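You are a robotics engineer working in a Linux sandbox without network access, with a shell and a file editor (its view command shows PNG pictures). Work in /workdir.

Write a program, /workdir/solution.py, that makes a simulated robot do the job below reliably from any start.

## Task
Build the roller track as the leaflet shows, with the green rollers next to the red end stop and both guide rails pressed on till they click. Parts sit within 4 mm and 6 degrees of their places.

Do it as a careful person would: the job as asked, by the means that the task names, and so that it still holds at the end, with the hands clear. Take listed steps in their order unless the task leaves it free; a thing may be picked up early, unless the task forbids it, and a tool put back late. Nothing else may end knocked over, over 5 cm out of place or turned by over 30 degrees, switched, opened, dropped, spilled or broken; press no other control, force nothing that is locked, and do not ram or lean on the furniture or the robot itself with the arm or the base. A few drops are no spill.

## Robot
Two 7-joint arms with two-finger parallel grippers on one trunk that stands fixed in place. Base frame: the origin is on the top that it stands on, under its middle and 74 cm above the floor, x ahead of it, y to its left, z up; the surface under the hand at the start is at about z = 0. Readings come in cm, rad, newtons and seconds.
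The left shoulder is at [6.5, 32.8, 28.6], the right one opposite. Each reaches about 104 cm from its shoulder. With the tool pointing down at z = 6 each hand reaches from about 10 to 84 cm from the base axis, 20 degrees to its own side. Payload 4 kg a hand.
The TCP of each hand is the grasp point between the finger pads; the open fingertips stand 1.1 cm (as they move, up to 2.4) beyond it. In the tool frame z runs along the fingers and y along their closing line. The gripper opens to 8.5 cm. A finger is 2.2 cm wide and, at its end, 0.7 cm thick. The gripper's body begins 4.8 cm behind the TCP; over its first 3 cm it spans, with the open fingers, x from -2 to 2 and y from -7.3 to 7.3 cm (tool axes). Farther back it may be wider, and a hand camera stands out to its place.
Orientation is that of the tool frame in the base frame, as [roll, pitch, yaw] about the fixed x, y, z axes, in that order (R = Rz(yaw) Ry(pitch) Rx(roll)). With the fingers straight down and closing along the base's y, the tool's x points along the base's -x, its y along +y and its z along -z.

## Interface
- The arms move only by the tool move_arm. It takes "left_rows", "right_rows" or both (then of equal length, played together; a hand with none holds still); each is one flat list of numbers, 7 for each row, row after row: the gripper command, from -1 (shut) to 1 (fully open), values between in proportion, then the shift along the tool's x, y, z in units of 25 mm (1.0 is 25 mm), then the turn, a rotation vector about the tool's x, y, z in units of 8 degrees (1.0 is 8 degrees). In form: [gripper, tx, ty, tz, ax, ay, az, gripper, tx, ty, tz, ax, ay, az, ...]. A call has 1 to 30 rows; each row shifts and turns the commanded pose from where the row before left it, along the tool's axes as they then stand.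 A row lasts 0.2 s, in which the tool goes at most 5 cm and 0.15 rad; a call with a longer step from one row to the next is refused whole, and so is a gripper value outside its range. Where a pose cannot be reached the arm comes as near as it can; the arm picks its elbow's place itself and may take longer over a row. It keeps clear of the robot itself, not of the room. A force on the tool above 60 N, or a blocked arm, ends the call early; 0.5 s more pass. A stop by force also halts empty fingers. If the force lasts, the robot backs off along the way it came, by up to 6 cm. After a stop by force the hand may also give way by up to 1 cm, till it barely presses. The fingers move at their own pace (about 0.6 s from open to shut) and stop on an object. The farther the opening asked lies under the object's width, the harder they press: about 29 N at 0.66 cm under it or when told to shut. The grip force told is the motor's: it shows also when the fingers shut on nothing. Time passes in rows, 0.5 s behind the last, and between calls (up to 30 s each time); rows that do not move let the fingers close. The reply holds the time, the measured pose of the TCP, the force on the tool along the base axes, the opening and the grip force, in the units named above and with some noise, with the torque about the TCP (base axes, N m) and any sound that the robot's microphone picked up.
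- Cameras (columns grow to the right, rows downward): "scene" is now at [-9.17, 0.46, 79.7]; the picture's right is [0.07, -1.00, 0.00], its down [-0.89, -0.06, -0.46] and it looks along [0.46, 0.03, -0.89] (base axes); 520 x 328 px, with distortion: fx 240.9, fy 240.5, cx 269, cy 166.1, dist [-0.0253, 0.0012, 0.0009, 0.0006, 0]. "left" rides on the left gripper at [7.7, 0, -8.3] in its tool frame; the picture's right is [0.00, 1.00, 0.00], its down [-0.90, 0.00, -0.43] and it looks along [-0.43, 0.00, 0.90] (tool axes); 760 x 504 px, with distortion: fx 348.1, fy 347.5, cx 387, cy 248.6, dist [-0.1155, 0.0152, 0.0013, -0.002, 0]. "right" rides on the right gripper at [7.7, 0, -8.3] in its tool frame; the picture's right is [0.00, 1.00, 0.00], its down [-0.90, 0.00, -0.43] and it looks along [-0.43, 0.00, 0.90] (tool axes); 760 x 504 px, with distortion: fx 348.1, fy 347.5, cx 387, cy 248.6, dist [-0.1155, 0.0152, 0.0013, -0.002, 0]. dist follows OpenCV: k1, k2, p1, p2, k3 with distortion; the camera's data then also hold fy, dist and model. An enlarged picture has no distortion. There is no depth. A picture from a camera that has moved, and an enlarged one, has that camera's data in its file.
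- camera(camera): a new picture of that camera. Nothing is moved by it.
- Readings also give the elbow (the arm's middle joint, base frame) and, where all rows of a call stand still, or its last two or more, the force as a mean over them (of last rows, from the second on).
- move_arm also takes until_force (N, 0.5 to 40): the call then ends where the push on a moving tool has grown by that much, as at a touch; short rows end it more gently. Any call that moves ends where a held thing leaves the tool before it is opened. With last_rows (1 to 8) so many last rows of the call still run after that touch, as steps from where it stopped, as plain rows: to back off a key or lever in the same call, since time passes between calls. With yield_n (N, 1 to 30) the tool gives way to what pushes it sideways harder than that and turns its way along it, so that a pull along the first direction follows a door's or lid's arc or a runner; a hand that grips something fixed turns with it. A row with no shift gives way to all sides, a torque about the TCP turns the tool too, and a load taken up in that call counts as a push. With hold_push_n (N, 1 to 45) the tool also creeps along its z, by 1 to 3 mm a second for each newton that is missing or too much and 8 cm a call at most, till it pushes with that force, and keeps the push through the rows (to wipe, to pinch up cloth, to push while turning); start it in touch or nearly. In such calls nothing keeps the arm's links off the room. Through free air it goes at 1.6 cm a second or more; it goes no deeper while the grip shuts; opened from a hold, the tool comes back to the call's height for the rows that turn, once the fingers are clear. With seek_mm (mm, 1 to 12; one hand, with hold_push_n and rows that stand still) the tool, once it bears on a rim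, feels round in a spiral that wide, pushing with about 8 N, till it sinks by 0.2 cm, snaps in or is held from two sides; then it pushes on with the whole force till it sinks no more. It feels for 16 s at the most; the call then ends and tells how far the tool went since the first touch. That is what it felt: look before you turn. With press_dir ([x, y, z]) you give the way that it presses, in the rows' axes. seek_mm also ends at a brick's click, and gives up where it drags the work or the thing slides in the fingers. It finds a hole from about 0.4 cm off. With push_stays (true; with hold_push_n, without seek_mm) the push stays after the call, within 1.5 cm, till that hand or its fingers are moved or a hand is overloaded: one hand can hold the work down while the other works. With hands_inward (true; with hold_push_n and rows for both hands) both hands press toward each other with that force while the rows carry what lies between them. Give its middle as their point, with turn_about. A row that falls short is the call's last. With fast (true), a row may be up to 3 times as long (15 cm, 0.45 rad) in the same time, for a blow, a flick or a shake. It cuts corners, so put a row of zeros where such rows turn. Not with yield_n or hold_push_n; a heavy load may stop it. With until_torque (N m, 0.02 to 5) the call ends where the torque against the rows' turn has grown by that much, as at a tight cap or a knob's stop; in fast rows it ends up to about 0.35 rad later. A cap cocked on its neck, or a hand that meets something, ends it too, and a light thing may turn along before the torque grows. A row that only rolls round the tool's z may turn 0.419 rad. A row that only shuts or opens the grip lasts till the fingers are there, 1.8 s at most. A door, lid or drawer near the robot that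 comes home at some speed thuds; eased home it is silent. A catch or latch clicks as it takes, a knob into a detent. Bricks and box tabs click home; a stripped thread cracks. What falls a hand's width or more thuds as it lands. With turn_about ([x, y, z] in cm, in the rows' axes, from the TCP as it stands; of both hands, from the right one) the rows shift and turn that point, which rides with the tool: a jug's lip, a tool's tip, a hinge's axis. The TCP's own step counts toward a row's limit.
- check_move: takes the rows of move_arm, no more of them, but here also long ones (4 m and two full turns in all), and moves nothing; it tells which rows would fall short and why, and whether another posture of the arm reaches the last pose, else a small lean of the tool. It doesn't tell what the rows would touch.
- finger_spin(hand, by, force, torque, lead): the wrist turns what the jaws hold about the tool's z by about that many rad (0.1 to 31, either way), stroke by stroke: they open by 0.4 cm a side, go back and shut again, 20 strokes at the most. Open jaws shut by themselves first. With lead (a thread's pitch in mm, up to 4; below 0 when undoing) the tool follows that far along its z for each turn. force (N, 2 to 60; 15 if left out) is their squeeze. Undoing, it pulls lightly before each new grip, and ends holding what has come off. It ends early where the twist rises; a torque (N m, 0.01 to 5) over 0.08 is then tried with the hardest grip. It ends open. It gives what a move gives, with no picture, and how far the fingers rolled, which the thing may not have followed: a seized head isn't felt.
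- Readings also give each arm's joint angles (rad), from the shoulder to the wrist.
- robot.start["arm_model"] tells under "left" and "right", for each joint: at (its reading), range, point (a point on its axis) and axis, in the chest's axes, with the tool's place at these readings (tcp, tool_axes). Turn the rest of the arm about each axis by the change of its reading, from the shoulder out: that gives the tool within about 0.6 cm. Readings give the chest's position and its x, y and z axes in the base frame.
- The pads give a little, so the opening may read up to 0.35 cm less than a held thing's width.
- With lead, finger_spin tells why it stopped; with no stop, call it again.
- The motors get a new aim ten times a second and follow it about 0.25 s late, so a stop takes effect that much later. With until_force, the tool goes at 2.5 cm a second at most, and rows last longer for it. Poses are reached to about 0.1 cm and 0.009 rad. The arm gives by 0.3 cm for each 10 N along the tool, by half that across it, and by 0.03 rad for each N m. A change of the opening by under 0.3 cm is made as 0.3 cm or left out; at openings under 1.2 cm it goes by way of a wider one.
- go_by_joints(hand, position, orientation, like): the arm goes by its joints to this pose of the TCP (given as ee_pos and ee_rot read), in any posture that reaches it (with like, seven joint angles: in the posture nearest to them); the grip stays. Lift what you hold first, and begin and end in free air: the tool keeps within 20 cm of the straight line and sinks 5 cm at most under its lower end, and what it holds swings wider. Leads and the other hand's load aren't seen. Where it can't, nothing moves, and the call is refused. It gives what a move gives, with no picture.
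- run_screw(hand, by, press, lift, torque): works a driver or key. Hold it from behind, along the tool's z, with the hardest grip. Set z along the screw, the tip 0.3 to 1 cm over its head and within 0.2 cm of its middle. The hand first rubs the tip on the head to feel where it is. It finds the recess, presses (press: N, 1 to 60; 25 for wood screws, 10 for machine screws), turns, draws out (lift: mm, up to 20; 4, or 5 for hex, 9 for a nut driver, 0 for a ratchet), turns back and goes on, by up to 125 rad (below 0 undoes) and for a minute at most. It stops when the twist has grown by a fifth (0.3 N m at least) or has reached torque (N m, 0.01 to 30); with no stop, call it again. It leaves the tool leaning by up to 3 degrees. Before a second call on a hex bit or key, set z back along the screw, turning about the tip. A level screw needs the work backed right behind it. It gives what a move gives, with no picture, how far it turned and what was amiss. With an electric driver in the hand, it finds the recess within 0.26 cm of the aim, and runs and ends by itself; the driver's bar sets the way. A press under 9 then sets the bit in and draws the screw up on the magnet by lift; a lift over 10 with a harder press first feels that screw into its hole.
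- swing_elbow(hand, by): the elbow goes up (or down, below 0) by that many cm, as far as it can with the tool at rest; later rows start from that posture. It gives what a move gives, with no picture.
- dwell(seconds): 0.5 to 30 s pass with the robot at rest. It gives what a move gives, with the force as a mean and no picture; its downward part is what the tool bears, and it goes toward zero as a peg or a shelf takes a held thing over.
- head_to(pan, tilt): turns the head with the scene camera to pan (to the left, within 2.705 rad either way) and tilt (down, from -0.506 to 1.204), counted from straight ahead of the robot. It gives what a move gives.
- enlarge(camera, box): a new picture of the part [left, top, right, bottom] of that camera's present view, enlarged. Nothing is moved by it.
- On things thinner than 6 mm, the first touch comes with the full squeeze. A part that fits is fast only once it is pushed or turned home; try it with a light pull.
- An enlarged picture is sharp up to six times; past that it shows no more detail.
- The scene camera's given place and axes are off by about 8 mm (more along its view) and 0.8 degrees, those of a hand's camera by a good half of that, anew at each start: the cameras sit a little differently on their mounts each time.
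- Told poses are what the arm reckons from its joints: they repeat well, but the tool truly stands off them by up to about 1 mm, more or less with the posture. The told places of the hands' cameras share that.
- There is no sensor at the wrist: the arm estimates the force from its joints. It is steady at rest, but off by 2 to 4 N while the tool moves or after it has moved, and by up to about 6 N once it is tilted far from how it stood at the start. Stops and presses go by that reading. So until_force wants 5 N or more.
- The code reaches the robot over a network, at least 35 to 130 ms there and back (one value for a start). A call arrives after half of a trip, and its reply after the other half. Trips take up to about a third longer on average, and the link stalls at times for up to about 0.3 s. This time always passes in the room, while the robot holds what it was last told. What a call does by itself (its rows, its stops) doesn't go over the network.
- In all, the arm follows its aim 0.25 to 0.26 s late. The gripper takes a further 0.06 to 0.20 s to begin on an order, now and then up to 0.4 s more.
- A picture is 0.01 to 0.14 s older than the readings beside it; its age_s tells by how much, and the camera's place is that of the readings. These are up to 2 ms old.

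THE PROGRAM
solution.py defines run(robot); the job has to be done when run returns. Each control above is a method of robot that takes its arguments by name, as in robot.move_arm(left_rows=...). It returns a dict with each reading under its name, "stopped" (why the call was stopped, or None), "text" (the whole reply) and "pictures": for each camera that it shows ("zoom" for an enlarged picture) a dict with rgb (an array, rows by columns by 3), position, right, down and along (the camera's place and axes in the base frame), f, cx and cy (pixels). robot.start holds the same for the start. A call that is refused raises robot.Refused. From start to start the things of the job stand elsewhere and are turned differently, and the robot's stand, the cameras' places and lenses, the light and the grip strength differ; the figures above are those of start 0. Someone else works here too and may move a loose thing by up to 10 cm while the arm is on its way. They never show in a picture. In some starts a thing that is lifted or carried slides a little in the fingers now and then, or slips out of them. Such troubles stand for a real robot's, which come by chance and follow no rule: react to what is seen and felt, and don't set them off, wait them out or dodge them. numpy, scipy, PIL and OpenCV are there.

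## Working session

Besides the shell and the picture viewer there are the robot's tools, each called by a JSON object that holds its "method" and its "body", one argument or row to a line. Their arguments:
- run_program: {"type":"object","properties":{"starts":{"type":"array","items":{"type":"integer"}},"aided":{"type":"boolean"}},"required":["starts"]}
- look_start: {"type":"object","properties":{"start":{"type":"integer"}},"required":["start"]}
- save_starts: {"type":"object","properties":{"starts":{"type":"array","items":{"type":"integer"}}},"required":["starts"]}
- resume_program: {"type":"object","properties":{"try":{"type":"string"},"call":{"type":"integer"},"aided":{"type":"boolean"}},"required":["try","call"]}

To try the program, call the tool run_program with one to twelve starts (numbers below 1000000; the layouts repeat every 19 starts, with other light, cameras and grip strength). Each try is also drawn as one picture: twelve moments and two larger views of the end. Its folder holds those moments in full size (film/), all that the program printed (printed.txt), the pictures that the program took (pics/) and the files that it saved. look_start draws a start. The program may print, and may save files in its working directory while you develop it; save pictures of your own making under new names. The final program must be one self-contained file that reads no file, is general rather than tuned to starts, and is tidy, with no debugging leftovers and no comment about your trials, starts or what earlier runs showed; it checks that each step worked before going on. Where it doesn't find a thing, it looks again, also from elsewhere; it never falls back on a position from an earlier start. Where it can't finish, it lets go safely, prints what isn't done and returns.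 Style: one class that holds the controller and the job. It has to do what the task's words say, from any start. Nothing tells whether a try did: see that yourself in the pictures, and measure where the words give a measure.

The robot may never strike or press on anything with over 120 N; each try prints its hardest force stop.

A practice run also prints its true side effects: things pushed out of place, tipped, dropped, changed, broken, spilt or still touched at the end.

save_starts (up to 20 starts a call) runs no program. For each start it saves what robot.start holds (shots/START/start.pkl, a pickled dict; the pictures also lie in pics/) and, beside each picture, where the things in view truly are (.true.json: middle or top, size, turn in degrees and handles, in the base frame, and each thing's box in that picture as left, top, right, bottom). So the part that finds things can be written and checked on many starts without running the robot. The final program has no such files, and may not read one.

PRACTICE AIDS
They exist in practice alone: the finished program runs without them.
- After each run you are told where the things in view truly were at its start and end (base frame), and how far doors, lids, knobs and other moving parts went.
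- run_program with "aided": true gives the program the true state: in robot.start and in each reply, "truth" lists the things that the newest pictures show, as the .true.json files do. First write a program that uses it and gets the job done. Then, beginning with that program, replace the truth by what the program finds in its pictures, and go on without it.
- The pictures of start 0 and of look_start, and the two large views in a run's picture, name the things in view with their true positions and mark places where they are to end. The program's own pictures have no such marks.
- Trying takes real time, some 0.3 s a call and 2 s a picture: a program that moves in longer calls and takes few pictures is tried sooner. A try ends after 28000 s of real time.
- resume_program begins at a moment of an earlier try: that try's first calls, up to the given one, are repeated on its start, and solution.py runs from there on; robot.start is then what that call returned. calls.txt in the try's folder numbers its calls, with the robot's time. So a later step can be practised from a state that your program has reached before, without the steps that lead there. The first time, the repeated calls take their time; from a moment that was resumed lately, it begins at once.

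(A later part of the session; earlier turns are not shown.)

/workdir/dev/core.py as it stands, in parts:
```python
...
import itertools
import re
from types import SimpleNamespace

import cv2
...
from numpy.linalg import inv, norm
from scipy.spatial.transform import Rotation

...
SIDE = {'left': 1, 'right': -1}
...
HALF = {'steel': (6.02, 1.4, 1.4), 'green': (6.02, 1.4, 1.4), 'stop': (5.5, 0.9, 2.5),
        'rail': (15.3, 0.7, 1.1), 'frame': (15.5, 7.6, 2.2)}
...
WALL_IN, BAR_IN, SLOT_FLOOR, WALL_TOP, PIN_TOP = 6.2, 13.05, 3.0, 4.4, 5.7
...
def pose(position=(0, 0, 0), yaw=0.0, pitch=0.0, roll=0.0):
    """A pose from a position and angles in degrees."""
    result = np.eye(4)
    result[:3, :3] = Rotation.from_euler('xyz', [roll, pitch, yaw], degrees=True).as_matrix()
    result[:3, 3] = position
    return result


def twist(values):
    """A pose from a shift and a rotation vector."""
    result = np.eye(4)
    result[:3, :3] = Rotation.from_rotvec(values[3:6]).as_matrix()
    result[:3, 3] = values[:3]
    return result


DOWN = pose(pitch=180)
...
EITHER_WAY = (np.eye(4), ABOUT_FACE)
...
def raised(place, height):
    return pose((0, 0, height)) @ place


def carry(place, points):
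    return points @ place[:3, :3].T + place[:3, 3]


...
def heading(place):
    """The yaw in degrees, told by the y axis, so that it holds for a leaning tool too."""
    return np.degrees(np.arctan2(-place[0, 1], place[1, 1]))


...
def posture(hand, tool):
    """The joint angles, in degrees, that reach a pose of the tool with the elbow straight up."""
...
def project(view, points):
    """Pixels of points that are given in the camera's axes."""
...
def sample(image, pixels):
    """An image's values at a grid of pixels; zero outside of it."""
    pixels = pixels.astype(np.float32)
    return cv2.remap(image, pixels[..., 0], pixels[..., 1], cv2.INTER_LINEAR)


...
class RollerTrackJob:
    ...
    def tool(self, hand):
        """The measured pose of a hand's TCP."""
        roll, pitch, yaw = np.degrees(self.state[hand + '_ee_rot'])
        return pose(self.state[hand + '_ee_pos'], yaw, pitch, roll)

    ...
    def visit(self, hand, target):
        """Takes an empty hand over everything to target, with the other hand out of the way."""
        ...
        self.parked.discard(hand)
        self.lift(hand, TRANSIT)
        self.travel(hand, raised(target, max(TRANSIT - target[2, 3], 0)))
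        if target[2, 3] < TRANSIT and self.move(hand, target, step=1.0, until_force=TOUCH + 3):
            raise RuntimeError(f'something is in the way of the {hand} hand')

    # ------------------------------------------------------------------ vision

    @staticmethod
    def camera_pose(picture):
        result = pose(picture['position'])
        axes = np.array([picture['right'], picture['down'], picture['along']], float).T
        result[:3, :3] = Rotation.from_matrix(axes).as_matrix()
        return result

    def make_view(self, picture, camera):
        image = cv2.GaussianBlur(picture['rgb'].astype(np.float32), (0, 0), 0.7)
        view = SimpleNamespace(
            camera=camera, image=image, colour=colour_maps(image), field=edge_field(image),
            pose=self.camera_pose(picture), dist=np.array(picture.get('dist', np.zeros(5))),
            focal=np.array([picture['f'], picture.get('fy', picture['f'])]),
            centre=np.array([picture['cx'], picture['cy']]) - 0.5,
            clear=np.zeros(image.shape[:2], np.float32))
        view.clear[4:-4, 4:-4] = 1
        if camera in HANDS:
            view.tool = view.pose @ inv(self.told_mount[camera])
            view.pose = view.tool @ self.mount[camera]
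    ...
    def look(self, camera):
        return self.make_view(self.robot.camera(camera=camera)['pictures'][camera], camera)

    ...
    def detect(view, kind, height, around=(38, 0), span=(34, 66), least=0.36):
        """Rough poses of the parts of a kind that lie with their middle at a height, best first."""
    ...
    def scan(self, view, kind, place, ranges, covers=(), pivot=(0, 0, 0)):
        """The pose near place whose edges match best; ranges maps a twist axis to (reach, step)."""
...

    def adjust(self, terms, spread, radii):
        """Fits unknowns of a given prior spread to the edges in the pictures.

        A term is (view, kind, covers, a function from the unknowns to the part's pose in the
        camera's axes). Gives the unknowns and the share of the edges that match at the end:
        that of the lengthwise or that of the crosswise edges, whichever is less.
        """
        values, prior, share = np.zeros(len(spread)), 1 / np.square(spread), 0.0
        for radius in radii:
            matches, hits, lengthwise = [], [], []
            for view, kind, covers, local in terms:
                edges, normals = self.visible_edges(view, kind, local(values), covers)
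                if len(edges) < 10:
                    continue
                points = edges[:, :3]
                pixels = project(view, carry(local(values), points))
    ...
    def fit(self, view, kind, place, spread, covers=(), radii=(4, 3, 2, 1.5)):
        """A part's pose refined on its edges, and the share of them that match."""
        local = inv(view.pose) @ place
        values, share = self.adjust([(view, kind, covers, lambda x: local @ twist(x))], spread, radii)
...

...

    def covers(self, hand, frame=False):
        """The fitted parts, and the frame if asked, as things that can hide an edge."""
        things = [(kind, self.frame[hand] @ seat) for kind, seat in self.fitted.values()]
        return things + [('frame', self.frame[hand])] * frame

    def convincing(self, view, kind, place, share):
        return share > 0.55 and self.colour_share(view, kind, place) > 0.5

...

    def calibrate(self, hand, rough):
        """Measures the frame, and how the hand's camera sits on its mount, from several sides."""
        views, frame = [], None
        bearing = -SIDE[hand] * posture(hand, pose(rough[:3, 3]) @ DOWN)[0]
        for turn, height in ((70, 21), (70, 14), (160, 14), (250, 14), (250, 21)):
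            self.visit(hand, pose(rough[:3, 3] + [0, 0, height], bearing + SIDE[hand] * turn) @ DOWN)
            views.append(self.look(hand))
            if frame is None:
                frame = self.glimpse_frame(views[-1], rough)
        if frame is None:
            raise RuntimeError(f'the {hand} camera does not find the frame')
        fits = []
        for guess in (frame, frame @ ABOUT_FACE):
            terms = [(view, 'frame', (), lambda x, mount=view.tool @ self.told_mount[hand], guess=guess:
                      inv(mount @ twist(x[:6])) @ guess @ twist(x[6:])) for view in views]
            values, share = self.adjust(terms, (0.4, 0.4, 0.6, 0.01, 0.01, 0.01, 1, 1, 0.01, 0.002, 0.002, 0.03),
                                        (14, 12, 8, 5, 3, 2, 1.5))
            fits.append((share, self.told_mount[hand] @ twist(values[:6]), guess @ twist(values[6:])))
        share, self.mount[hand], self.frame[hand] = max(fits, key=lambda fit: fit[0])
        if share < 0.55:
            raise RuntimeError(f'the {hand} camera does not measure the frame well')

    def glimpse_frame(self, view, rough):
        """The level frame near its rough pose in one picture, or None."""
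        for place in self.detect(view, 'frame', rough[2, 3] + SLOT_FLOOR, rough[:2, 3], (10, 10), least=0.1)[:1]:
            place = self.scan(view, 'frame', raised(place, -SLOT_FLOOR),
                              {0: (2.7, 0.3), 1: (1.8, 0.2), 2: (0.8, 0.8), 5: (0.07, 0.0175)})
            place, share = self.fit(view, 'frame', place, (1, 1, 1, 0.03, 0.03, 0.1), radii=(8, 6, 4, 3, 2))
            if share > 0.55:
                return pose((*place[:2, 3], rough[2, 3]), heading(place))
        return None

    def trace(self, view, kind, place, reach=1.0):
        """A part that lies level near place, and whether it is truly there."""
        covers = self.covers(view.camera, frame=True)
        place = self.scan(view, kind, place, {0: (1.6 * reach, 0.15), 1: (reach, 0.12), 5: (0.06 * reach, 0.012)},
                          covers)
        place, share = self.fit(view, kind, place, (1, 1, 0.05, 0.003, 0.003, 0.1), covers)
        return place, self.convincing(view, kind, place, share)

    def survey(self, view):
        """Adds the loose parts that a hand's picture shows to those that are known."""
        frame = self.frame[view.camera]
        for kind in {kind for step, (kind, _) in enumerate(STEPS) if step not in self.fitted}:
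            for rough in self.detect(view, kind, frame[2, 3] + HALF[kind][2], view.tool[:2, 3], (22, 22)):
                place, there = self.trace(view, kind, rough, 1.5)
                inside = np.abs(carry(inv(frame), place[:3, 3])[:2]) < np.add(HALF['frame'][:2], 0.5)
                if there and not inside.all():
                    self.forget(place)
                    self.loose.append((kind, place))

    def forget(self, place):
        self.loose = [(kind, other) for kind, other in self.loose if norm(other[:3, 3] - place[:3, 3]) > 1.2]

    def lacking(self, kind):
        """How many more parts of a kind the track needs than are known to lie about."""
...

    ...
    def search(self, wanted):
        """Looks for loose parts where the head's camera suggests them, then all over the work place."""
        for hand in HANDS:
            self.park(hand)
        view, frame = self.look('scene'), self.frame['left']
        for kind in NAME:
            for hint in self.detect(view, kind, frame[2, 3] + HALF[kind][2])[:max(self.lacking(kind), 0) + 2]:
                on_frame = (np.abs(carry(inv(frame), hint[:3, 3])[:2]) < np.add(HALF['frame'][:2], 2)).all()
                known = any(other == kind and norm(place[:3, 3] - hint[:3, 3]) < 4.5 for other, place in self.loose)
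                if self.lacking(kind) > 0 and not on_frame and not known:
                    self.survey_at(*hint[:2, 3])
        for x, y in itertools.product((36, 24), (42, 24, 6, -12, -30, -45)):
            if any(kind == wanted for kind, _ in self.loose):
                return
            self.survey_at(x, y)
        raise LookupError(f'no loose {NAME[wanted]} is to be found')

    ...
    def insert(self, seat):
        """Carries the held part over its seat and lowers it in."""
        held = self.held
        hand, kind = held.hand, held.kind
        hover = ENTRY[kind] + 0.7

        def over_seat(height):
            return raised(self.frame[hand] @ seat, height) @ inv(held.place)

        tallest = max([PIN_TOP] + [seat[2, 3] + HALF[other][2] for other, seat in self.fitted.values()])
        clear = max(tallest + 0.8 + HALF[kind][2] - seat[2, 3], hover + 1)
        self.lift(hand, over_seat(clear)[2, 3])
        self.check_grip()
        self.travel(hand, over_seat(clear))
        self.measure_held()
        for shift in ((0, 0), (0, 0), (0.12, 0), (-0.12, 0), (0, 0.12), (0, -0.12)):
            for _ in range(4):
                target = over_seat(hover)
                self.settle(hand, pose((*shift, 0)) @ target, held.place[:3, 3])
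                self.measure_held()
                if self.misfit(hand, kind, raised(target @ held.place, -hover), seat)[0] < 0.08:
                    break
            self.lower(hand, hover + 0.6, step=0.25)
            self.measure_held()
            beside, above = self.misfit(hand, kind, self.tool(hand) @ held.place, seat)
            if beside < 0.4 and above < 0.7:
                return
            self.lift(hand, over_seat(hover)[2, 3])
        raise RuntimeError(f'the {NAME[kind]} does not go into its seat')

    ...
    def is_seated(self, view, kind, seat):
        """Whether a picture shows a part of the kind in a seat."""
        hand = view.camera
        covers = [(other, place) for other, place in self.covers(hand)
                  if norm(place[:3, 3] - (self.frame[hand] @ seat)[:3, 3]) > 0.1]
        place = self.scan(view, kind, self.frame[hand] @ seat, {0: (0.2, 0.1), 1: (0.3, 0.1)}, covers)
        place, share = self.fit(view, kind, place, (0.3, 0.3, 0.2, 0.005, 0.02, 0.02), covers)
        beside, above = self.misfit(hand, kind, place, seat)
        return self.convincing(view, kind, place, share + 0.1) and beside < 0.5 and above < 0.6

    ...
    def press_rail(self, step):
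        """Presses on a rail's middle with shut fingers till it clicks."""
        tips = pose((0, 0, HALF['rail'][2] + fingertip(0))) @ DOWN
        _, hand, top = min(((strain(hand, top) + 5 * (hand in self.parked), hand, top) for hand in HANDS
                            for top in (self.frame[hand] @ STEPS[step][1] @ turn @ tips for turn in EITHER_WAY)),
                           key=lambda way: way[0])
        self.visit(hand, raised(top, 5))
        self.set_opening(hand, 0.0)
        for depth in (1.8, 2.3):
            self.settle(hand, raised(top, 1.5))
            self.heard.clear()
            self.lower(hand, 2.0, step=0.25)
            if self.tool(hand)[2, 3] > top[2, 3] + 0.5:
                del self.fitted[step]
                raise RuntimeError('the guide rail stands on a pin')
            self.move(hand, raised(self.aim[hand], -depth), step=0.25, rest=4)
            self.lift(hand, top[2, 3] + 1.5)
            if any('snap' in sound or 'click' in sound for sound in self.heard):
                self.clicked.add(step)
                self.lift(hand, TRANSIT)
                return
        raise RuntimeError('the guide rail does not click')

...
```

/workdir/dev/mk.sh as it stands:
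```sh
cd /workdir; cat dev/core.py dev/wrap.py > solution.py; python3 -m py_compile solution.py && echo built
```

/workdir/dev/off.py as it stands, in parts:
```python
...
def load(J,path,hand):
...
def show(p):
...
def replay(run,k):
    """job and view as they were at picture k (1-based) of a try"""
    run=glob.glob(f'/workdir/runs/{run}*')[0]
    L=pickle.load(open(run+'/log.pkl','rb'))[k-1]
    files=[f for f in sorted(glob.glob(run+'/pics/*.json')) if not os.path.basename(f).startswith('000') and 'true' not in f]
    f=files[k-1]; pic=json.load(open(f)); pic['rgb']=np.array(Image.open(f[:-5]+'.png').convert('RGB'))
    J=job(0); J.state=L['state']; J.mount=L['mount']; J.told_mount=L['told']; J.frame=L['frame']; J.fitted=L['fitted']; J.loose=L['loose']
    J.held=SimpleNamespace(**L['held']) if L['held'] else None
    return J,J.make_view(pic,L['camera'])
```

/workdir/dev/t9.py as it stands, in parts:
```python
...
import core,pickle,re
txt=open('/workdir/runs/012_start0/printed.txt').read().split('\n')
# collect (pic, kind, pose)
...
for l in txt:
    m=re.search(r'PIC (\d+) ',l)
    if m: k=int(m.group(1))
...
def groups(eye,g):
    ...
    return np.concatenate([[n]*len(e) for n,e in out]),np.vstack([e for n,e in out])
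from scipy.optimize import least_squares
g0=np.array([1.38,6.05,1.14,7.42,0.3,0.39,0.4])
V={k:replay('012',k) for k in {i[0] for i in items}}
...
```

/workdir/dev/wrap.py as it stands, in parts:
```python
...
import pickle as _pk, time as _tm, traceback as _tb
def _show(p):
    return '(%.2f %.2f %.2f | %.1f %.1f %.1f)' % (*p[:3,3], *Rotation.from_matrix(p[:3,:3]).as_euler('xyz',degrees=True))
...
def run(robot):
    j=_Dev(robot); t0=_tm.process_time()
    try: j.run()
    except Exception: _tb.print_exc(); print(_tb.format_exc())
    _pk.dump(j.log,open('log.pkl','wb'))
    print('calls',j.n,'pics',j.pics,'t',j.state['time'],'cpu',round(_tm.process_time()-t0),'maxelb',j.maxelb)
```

View /workdir/pics/m1.png

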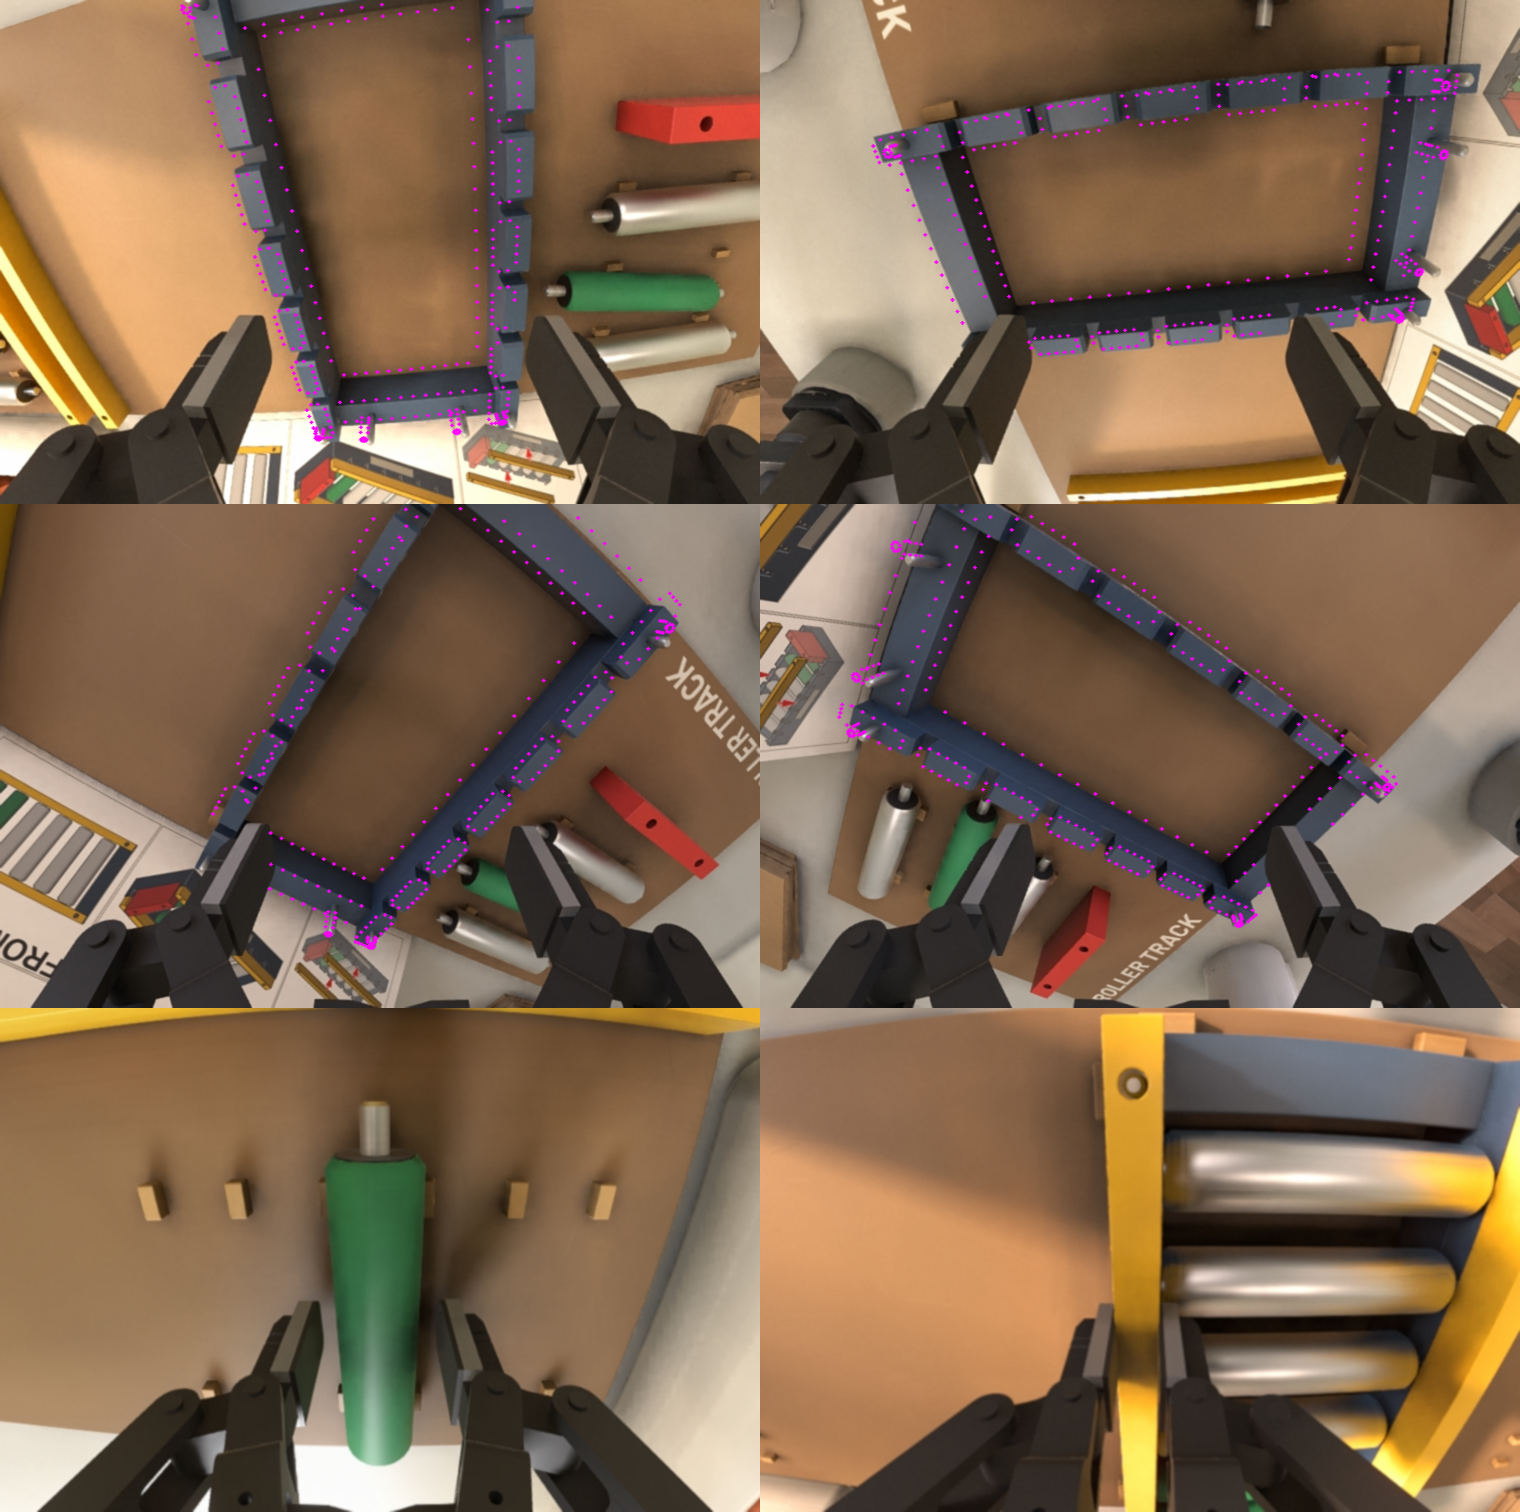

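```bash
cd /workdir/dev; python3 - <<'E'
s=open('core.py').read()
old=s[s.index("    def calibrate(self, hand, rough):"):s.index("    def trace(self")]
new='''    def calibrate(self, hand, rough):
        """Measures the frame, and how the hand's camera sits on its mount, from several sides."""
        views = []
        bearing = -SIDE[hand] * posture(hand, pose(rough[:3, 3]) @ DOWN)[0]
        for turn, height in ((70, 21), (70, 14), (160, 14), (250, 14), (250, 21)):
            self.visit(hand, pose(rough[:3, 3] + [0, 0, height], bearing + SIDE[hand] * turn) @ DOWN)
            views.append(self.look(hand))
        self.mount[hand], self.frame[hand] = self.solve_mount(hand, views, rough)

    def solve_mount(self, hand, views, rough):
        """The camera's pose on the tool and the frame's pose that agree with all the views."""
        glimpses = [self.glimpse_frame(view, raised(place, -SLOT_FLOOR), 2.7) for view in (views[0], views[-1])
                    for place in self.detect(view, 'frame', rough[2, 3] + SLOT_FLOOR, rough[:2, 3], (10, 10), 0.1)[:1]]
        if not glimpses:
            raise RuntimeError(f'the {hand} camera does not find the frame')
        first = max(glimpses, key=lambda glimpse: glimpse[1])[0]
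        glimpses = [self.glimpse_frame(view, first, 1.8) for view in views]
        corners = np.array(list(itertools.product((-10, 10), (-7, 7), (3,))))
        spread = np.array([0.4, 0.4, 0.6, 0.01, 0.01, 0.01, 1, 1, 0.01, 0.002, 0.002, 0.03])
        fits = []
        for turn in EITHER_WAY:
            level = pose((*first[:2, 3], rough[2, 3]), heading(first)) @ turn

            def local(values, view):
                return inv(view.tool @ self.told_mount[hand] @ twist(values[:6])) @ level @ twist(values[6:])

            def misses(values):
                seen = [(carry(local(values, view), corners) - carry(inv(view.pose) @ place @ turn, corners)) * share
                        for view, (place, share) in zip(views, glimpses)]
                return np.r_[np.ravel(seen), 0.05 * values / spread]

            start = least_squares(misses, np.zeros(12), loss='soft_l1', f_scale=0.1, x_scale=spread).x
            values, share = self.adjust([(view, 'frame', (), partial(local, view=view)) for view in views],
                                        spread, (6, 4, 3, 2, 1.5), start)
            fits.append((share, self.told_mount[hand] @ twist(values[:6]), level @ twist(values[6:])))
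        share, mount, frame = max(fits, key=lambda fit: fit[0])
        if share < 0.55:
            raise RuntimeError(f'the {hand} camera does not measure the frame well')
        return mount, frame

    def glimpse_frame(self, view, place, reach):
        """The frame's pose in one picture, and the share of its edges that match."""
        place = self.scan(view, 'frame', place, {0: (reach, 0.3), 1: (1.8, 0.2), 2: (0.8, 0.8), 5: (reach / 40, 0.0175)})
        return self.fit(view, 'frame', place, (1, 1, 1, 0.03, 0.03, 0.1), radii=(8, 6, 4, 3, 2))

'''
s=s.replace(old,new)
s=s.replace("def adjust(self, terms, spread, radii):","def adjust(self, terms, spread, radii, start=0.0):")
s=s.replace("values, prior, share = np.zeros(len(spread)), 1","values, prior, share = np.zeros(len(spread)) + start, 1")
s=s.replace("import re\n","import re\nfrom functools import partial\n").replace("from scipy.spatial","from scipy.optimize import least_squares\nfrom scipy.spatial")
old=s[s.index("    @staticmethod\n    def colour_share"):s.index("    def covers(self")]
new='''    @staticmethod
    def colour_share(view, kind, place):
        """How much of a part's upper side has the part's colour, of what is in sight."""
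        across = np.cross(place[:3, 0], (0, 0, 1)) * HALF[kind][1]
        middle = carry(place, np.outer(np.linspace(-0.9, 0.9, 30), (HALF[kind][0], 0, 0)))
        top = middle + [0, 0, 0.6 * np.abs(place[2, :3]) @ HALF[kind]]
        pixels = project(view, carry(inv(view.pose), np.array([top + side * across for side in (-0.7, 0, 0.7)])))
        clear = sample(view.clear, pixels)
        return (sample(view.colour[kind], pixels) * clear).sum() / max(clear.sum(), 18)

'''
s=s.replace(old,new)
s=s.replace("beside < 0.5 and above < 0.6","beside < 0.5 and above < 0.85").replace("beside < 0.4 and above < 0.7","beside < 0.4 and above < 0.9")
s=s.replace("top[2, 3] + 0.5:","top[2, 3] + 0.45:")
open('core.py','w').write(s)
E
cat > t11.py <<'E'
from off import *
import sys,glob,pickle
for run in sys.argv[1:]:
    L=pickle.load(open(glob.glob(f'/workdir/runs/{run}*')[0]+'/log.pkl','rb'))
    k=1
    while k+4<=len(L) and L[k-1]['camera']!='scene':
        J,_=replay(run,k); J.mount=dict(J.told_mount)
        views=[replay(run,i)[1] for i in range(k,k+5)]; hand=views[0].camera
        rough=pose((*views[0].tool[:2,3],1.2))
        sh=[]
        oa=J.adjust
        def adj(*a,**kw):
            r=oa(*a,**kw); sh.append(round(r[1],2)); return r
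        J.adjust=adj
        t=time.process_time()
        try:
            m,f=J.solve_mount(hand,views,rough); print(run,k,hand,*show(inv(J.told_mount[hand])@m),*show(f),*sh,round(time.process_time()-t,1))
        except RuntimeError as e: print(run,k,hand,e,*sh)
        k+=5
E
OMP_NUM_THREADS=1 python3 t11.py 012 013_start1 013_start2 013_start3 013_start4 013_start5 013_start6 2>&1 | cut -c1-200
```

```text
012 1 left [-0.013  0.175 -0.371] [-0.21 -0.21  0.12] [32.504 14.894  1.2  ] [ 0.01 -0.   -0.04] 0.74 0.9 0.72 0.71 0.81 0.81 0.9 0.77 0.67 4.7
012 6 right [ 0.018 -0.265 -0.755] [-0.19 -0.19 -0.14] [32.419 14.978  1.2  ] [ 0.02 -0.01  0.14] 0.29 0.87 0.64 0.62 0.82 0.82 0.85 0.8 0.7 5.1
013_start1 1 left [ 0.213  0.481 -0.524] [-0.37 -0.34 -0.17] [32.418 15.034  1.2  ] [ 0.04 -0.03  0.08] 0.71 0.13 0.71 0.68 0.8 0.75 0.84 0.74 0.68 5.4
013_start1 6 right [0.231 0.056 0.098] [-0.17  0.15  0.01] [32.469 14.998  1.2  ] [-0.02 -0.18  0.71] 0.69 0.89 0.75 0.64 0.8 0.76 0.89 0.73 0.65 4.1
013_start2 1 left [-0.295  0.159  0.312] [-0.25 -0.66 -0.25] [32.589  9.965  1.2  ] [-0.05 -0.18  0.09] 0.79 0.83 0.79 0.62 0.83 0.77 0.84 0.77 0.69 4.0
013_start2 6 left [-0.283  0.17   0.308] [-0.21 -0.68 -0.25] [32.596  9.961  1.2  ] [-0.02 -0.17  0.1 ] 0.78 0.84 0.78 0.67 0.8 0.75 0.85 0.78 0.71 4.3
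013_start2 11 right [ 0.302 -0.358  0.665] [-0.32  0.31  0.06] [32.477  9.888  1.2  ] [-0.12  0.    0.09] 0.77 0.86 0.74 0.77 0.81 0.84 0.83 0.82 0.75 4.1
013_start3 1 left [-0.179  0.036 -0.919] [-0.41  0.31  0.24] [32.609 14.861  1.2  ] [ 0.05 -0.15  0.16] 0.85 0.27 0.84 0.74 0.8 0.84 0.86 0.82 0.73 5.0
013_start3 6 right [-0.298 -0.002  0.698] [-0.11 -0.66 -0.22] [32.534 14.97   1.2  ] [-0.07 -0.1   0.07] 0.68 0.13 0.72 0.76 0.67 0.65 0.69 0.7 0.8 5.0
013_start3 11 right [-0.264  0.018  0.705] [-0.06 -0.71 -0.14] [32.53  14.975  1.2  ] [-0.05 -0.09 -0.04] 0.8 0.1 0.8 0.82 0.79 0.78 0.78 0.79 0.7 5.1
013_start3 16 right [-0.301  0.024  0.696] [-0.05 -0.66 -0.21] [32.518 14.975  1.2  ] [ 0.02 -0.08  0.05] 0.82 0.14 0.83 0.8 0.82 0.76 0.84 0.8 0.71 5.0
013_start4 1 left [ 0.268  0.201 -0.771] [-0.41  0.44  0.03] [32.432 15.032  1.2  ] [0.11 0.01 0.26] 0.8 0.84 0.78 0.76 0.78 0.81 0.87 0.81 0.74 5.4
013_start4 6 right [ 0.07  -0.027  0.165] [-0.26 -0.23 -0.11] [32.494 15.045  1.2  ] [0.04 0.02 0.05] 0.82 0.6 0.83 0.77 0.82 0.64 0.78 0.82 0.72 5.0
013_start5 1 left [ 0.14  -0.002 -0.732] [-0.03 -0.03 -0.01] [32.424 14.853  1.2  ] [0.04 0.03 0.57] 0.59 0.81 0.74 0.71 0.82 0.76 0.81 0.76 0.68 5.3
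013_start5 6 right [ 0.326 -0.145  0.371] [ 0.05 -0.17 -0.2 ] [32.409 15.055  1.2  ] [ 0.01 -0.07  0.27] 0.67 0.85 0.72 0.65 0.77 0.76 0.86 0.75 0.66 4.6
013_start6 1 left [-0.073 -0.413 -0.643] [-0.06 -0.33 -0.19] [32.55  15.034  1.2  ] [ 0.06  0.03 -0.42] 0.84 0.8 0.83 0.81 0.8 0.8 0.87 0.82 0.72 5.0
013_start6 6 left [-0.121 -0.378 -0.653] [-0.02 -0.26 -0.15] [32.557 15.053  1.2  ] [ 0.06  0.02 -0.45] 0.78 0.79 0.65 0.75 0.79 0.7 0.8 0.72 0.81 4.8
013_start6 11 left [-0.112 -0.421 -0.649] [-0.07 -0.3  -0.08] [32.55  15.043  1.2  ] [ 0.09  0.03 -0.52] 0.82 0.8 0.83 0.81 0.81 0.78 0.83 0.82 0.74 5.2
```

```bash
cd /workdir/dev; cat > t12.py <<'E'
from off import *
import sys,glob,re,collections
stats=collections.defaultdict(list)
for run in sys.argv[1:]:
    k=None;cache={}
    for l in open(glob.glob(f'/workdir/runs/{run}*')[0]+'/printed.txt'):
        m=re.search(r'PIC (\d+) ',l)
        if m: k=int(m.group(1))
        m=re.match(r'\s+(steel|green|stop|rail) \((\S+) (\S+) (\S+) \| (\S+) (\S+) (\S+)\) share (\S+) col \S+ (\S+)',l)
        if m:
            v=list(map(float,m.groups()[1:8])); p=pose(v[:3],v[5],v[4],v[3])
            if v[6]<0.55: continue
            if k not in cache: cache={k:replay(run,k)}
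            J,vw=cache[k]; kind=m.group(1)
            c={o:J.colour_share(vw,o,p) for o in ('steel','green','stop','rail','frame')}
            own=c.pop(kind); oth=max(c,key=c.get)
            stats[kind].append((round(float(own),2),oth,round(float(c[oth]),2),v[6],run,k,v[:3]))
for kind,s in stats.items():
    print(kind,len(s))
    for r in sorted(s)[:4]: print('   low',r)
    for r in sorted(s,key=lambda r:r[0]-r[2])[:3]: print('   marg',r)
    for r in sorted(s,key=lambda r:r[3])[:5]: print('   share',r)
E
OMP_NUM_THREADS=1 python3 t12.py 012 013_start1 013_start2 013_start4 013_start5 2>&1 | cut -c1-200
```

```text
green 75
   low (0.81, 'steel', 0.19, 1.0, '013_start1', 50, [38.54, -29.56, 2.6])
   low (0.81, 'steel', 0.19, 1.0, '013_start1', 53, [38.55, -29.57, 2.59])
   low (0.81, 'steel', 0.19, 1.0, '013_start1', 56, [38.53, -29.56, 2.59])
   low (0.81, 'steel', 0.19, 1.0, '013_start1', 59, [38.55, -29.57, 2.6])
   marg (0.81, 'steel', 0.19, 1.0, '013_start1', 50, [38.54, -29.56, 2.6])
   marg (0.81, 'steel', 0.19, 1.0, '013_start1', 53, [38.55, -29.57, 2.59])
   marg (0.81, 'steel', 0.19, 1.0, '013_start1', 56, [38.53, -29.56, 2.59])
   share (0.99, 'rail', 0.07, 0.66, '013_start1', 57, [38.52, -29.57, 2.63])
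   share (1.0, 'rail', 0.07, 0.68, '013_start5', 13, [38.44, -29.5, 2.62])
   share (1.0, 'steel', 0.0, 0.71, '012', 39, [38.55, 35.01, 2.59])
   share (0.99, 'rail', 0.07, 0.71, '013_start1', 51, [38.55, -29.56, 2.63])
   share (0.99, 'rail', 0.07, 0.71, '013_start1', 60, [38.54, -29.56, 2.63])
steel 110
   low (0.53, 'rail', 0.18, 0.61, '013_start1', 38, [58.14, -7.1, 2.66])
   low (0.6, 'rail', 0.24, 0.91, '013_start2', 76, [34.6, 9.78, 4.59])
   low (0.71, 'rail', 0.2, 1.06, '013_start2', 76, [25.81, 9.69, 4.64])
   low (0.71, 'rail', 0.23, 1.06, '013_start2', 76, [30.21, 9.68, 4.64])
   marg (0.53, 'rail', 0.18, 0.61, '013_start1', 38, [58.14, -7.1, 2.66])
   marg (0.6, 'rail', 0.24, 0.91, '013_start2', 76, [34.6, 9.78, 4.59])
   marg (0.71, 'rail', 0.23, 1.06, '013_start2', 76, [30.21, 9.68, 4.64])
   share (0.53, 'rail', 0.18, 0.61, '013_start1', 38, [58.14, -7.1, 2.66])
   share (0.89, 'rail', 0.07, 0.63, '012', 14, [32.43, -29.64, 2.61])
   share (0.99, 'green', 0.0, 0.65, '013_start1', 12, [32.43, 35.01, 2.6])
   share (0.99, 'rail', 0.07, 0.68, '013_start4', 13, [44.48, -29.47, 2.61])
   share (0.78, 'rail', 0.07, 0.71, '013_start5', 13, [32.41, -29.52, 2.6])
stop 27
   low (0.61, 'frame', 0.04, 1.0, '012', 58, [46.66, 14.56, 10.68])
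   low (0.68, 'frame', 0.03, 0.61, '012', 57, [46.62, 15.28, 10.59])
   low (0.7, 'frame', 0.04, 0.98, '012', 59, [46.65, 14.78, 10.06])
   low (0.7, 'frame', 0.06, 0.98, '012', 60, [46.65, 14.76, 6.74])
   marg (0.61, 'frame', 0.04, 1.0, '012', 58, [46.66, 14.56, 10.68])
   marg (0.7, 'frame', 0.06, 0.98, '012', 60, [46.65, 14.76, 6.74])
   marg (0.68, 'frame', 0.03, 0.61, '012', 57, [46.62, 15.28, 10.59])
   share (0.68, 'frame', 0.03, 0.61, '012', 57, [46.62, 15.28, 10.59])
   share (1.0, 'steel', 0.0, 0.87, '013_start1', 12, [26.42, 34.93, 3.7])
   share (1.0, 'steel', 0.0, 0.89, '013_start2', 17, [26.62, 29.95, 3.71])
   share (0.73, 'frame', 0.01, 0.95, '013_start2', 56, [26.62, 29.91, 3.69])
   share (1.0, 'frame', 0.04, 0.96, '012', 12, [26.51, 34.9, 3.68])
rail 66
   low (0.45, 'steel', 0.16, 1.0, '013_start1', 15, [33.71, -19.09, 2.27])
   low (0.65, 'steel', 0.0, 0.98, '013_start1', 15, [31.55, -14.3, 2.28])
   low (0.7, 'steel', 0.0, 0.98, '013_start2', 61, [33.45, -19.61, 2.33])
   low (0.7, 'steel', 0.0, 1.0, '012', 13, [33.48, -18.96, 2.3])
   marg (0.45, 'steel', 0.16, 1.0, '013_start1', 15, [33.71, -19.09, 2.27])
   marg (0.65, 'steel', 0.0, 0.98, '013_start1', 15, [31.55, -14.3, 2.28])
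   marg (0.7, 'steel', 0.0, 1.0, '012', 13, [33.48, -18.96, 2.3])
   share (1.0, 'steel', 0.0, 0.71, '013_start1', 51, [33.4, -19.0, 2.3])
   share (0.92, 'green', 0.0, 0.73, '013_start5', 56, [33.45, -18.83, 2.38])
   share (0.98, 'steel', 0.0, 0.73, '013_start5', 57, [33.45, -18.85, 2.39])
   share (0.98, 'steel', 0.0, 0.73, '013_start5', 65, [33.39, -14.48, 2.37])
   share (1.0, 'steel', 0.0, 0.74, '013_start1', 60, [33.39, -19.0, 2.3])
```

```bash
cd /workdir/dev; python3 - <<'E'
s=open('core.py').read()
s=s.replace("self.colour_share(view, kind, place) > 0.5","self.colour_share(view, kind, place) > 0.35")
s=s.replace('''                inside = np.abs(carry(inv(frame), place[:3, 3])[:2]) < np.add(HALF['frame'][:2], 0.5)
                if there and not inside.all():
''','''                inside = np.abs(carry(inv(frame), place[:3, 3])[:2]) < np.add(HALF['frame'][:2], 0.5)
                if there and not inside.all() and not self.by_leaflet(place):
''')
s=s.replace('''    def forget(self, place):''','''    def by_leaflet(self, place):
        """Whether a place lies behind the frame, where the leaflet leans and shows drawn parts."""
        ahead, aside = place[:2, 3] - self.frame['left'][:2, 3]
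        return ahead > HALF['frame'][0] + 1.5 and abs(aside) < 32

    def forget(self, place):''')
s=s.replace("if self.lacking(kind) > 0 and not on_frame and not known:","if self.lacking(kind) > 0 and not (on_frame or known or self.by_leaflet(hint)):")
open('core.py','w').write(s)
s=open('wrap.py').read()
s=s.replace("def _show(p):","""import builtins as _bi
_lines=[]
def print(*a,**k): _lines.append(' '.join(str(x) for x in a))
def _show(p):""")
s=s.replace("    except Exception: _tb.print_exc(); print(_tb.format_exc())","    except Exception: print('CRASH',_tb.format_exc()[-900:])")
s+="""    open('log.txt','w').write('\\n'.join(_lines)+'\\n')
    _bi.print('\\n'.join(l[:(900 if l.startswith('CRASH') else 110)] for l in _lines if not l.startswith((' ','STEP','CAL')))[-900:])
"""
s=s.replace("print('calls',j.n","print('calls',j.n")
open('wrap.py','w').write(s)
E
sh mk.sh
```

```text
built
```

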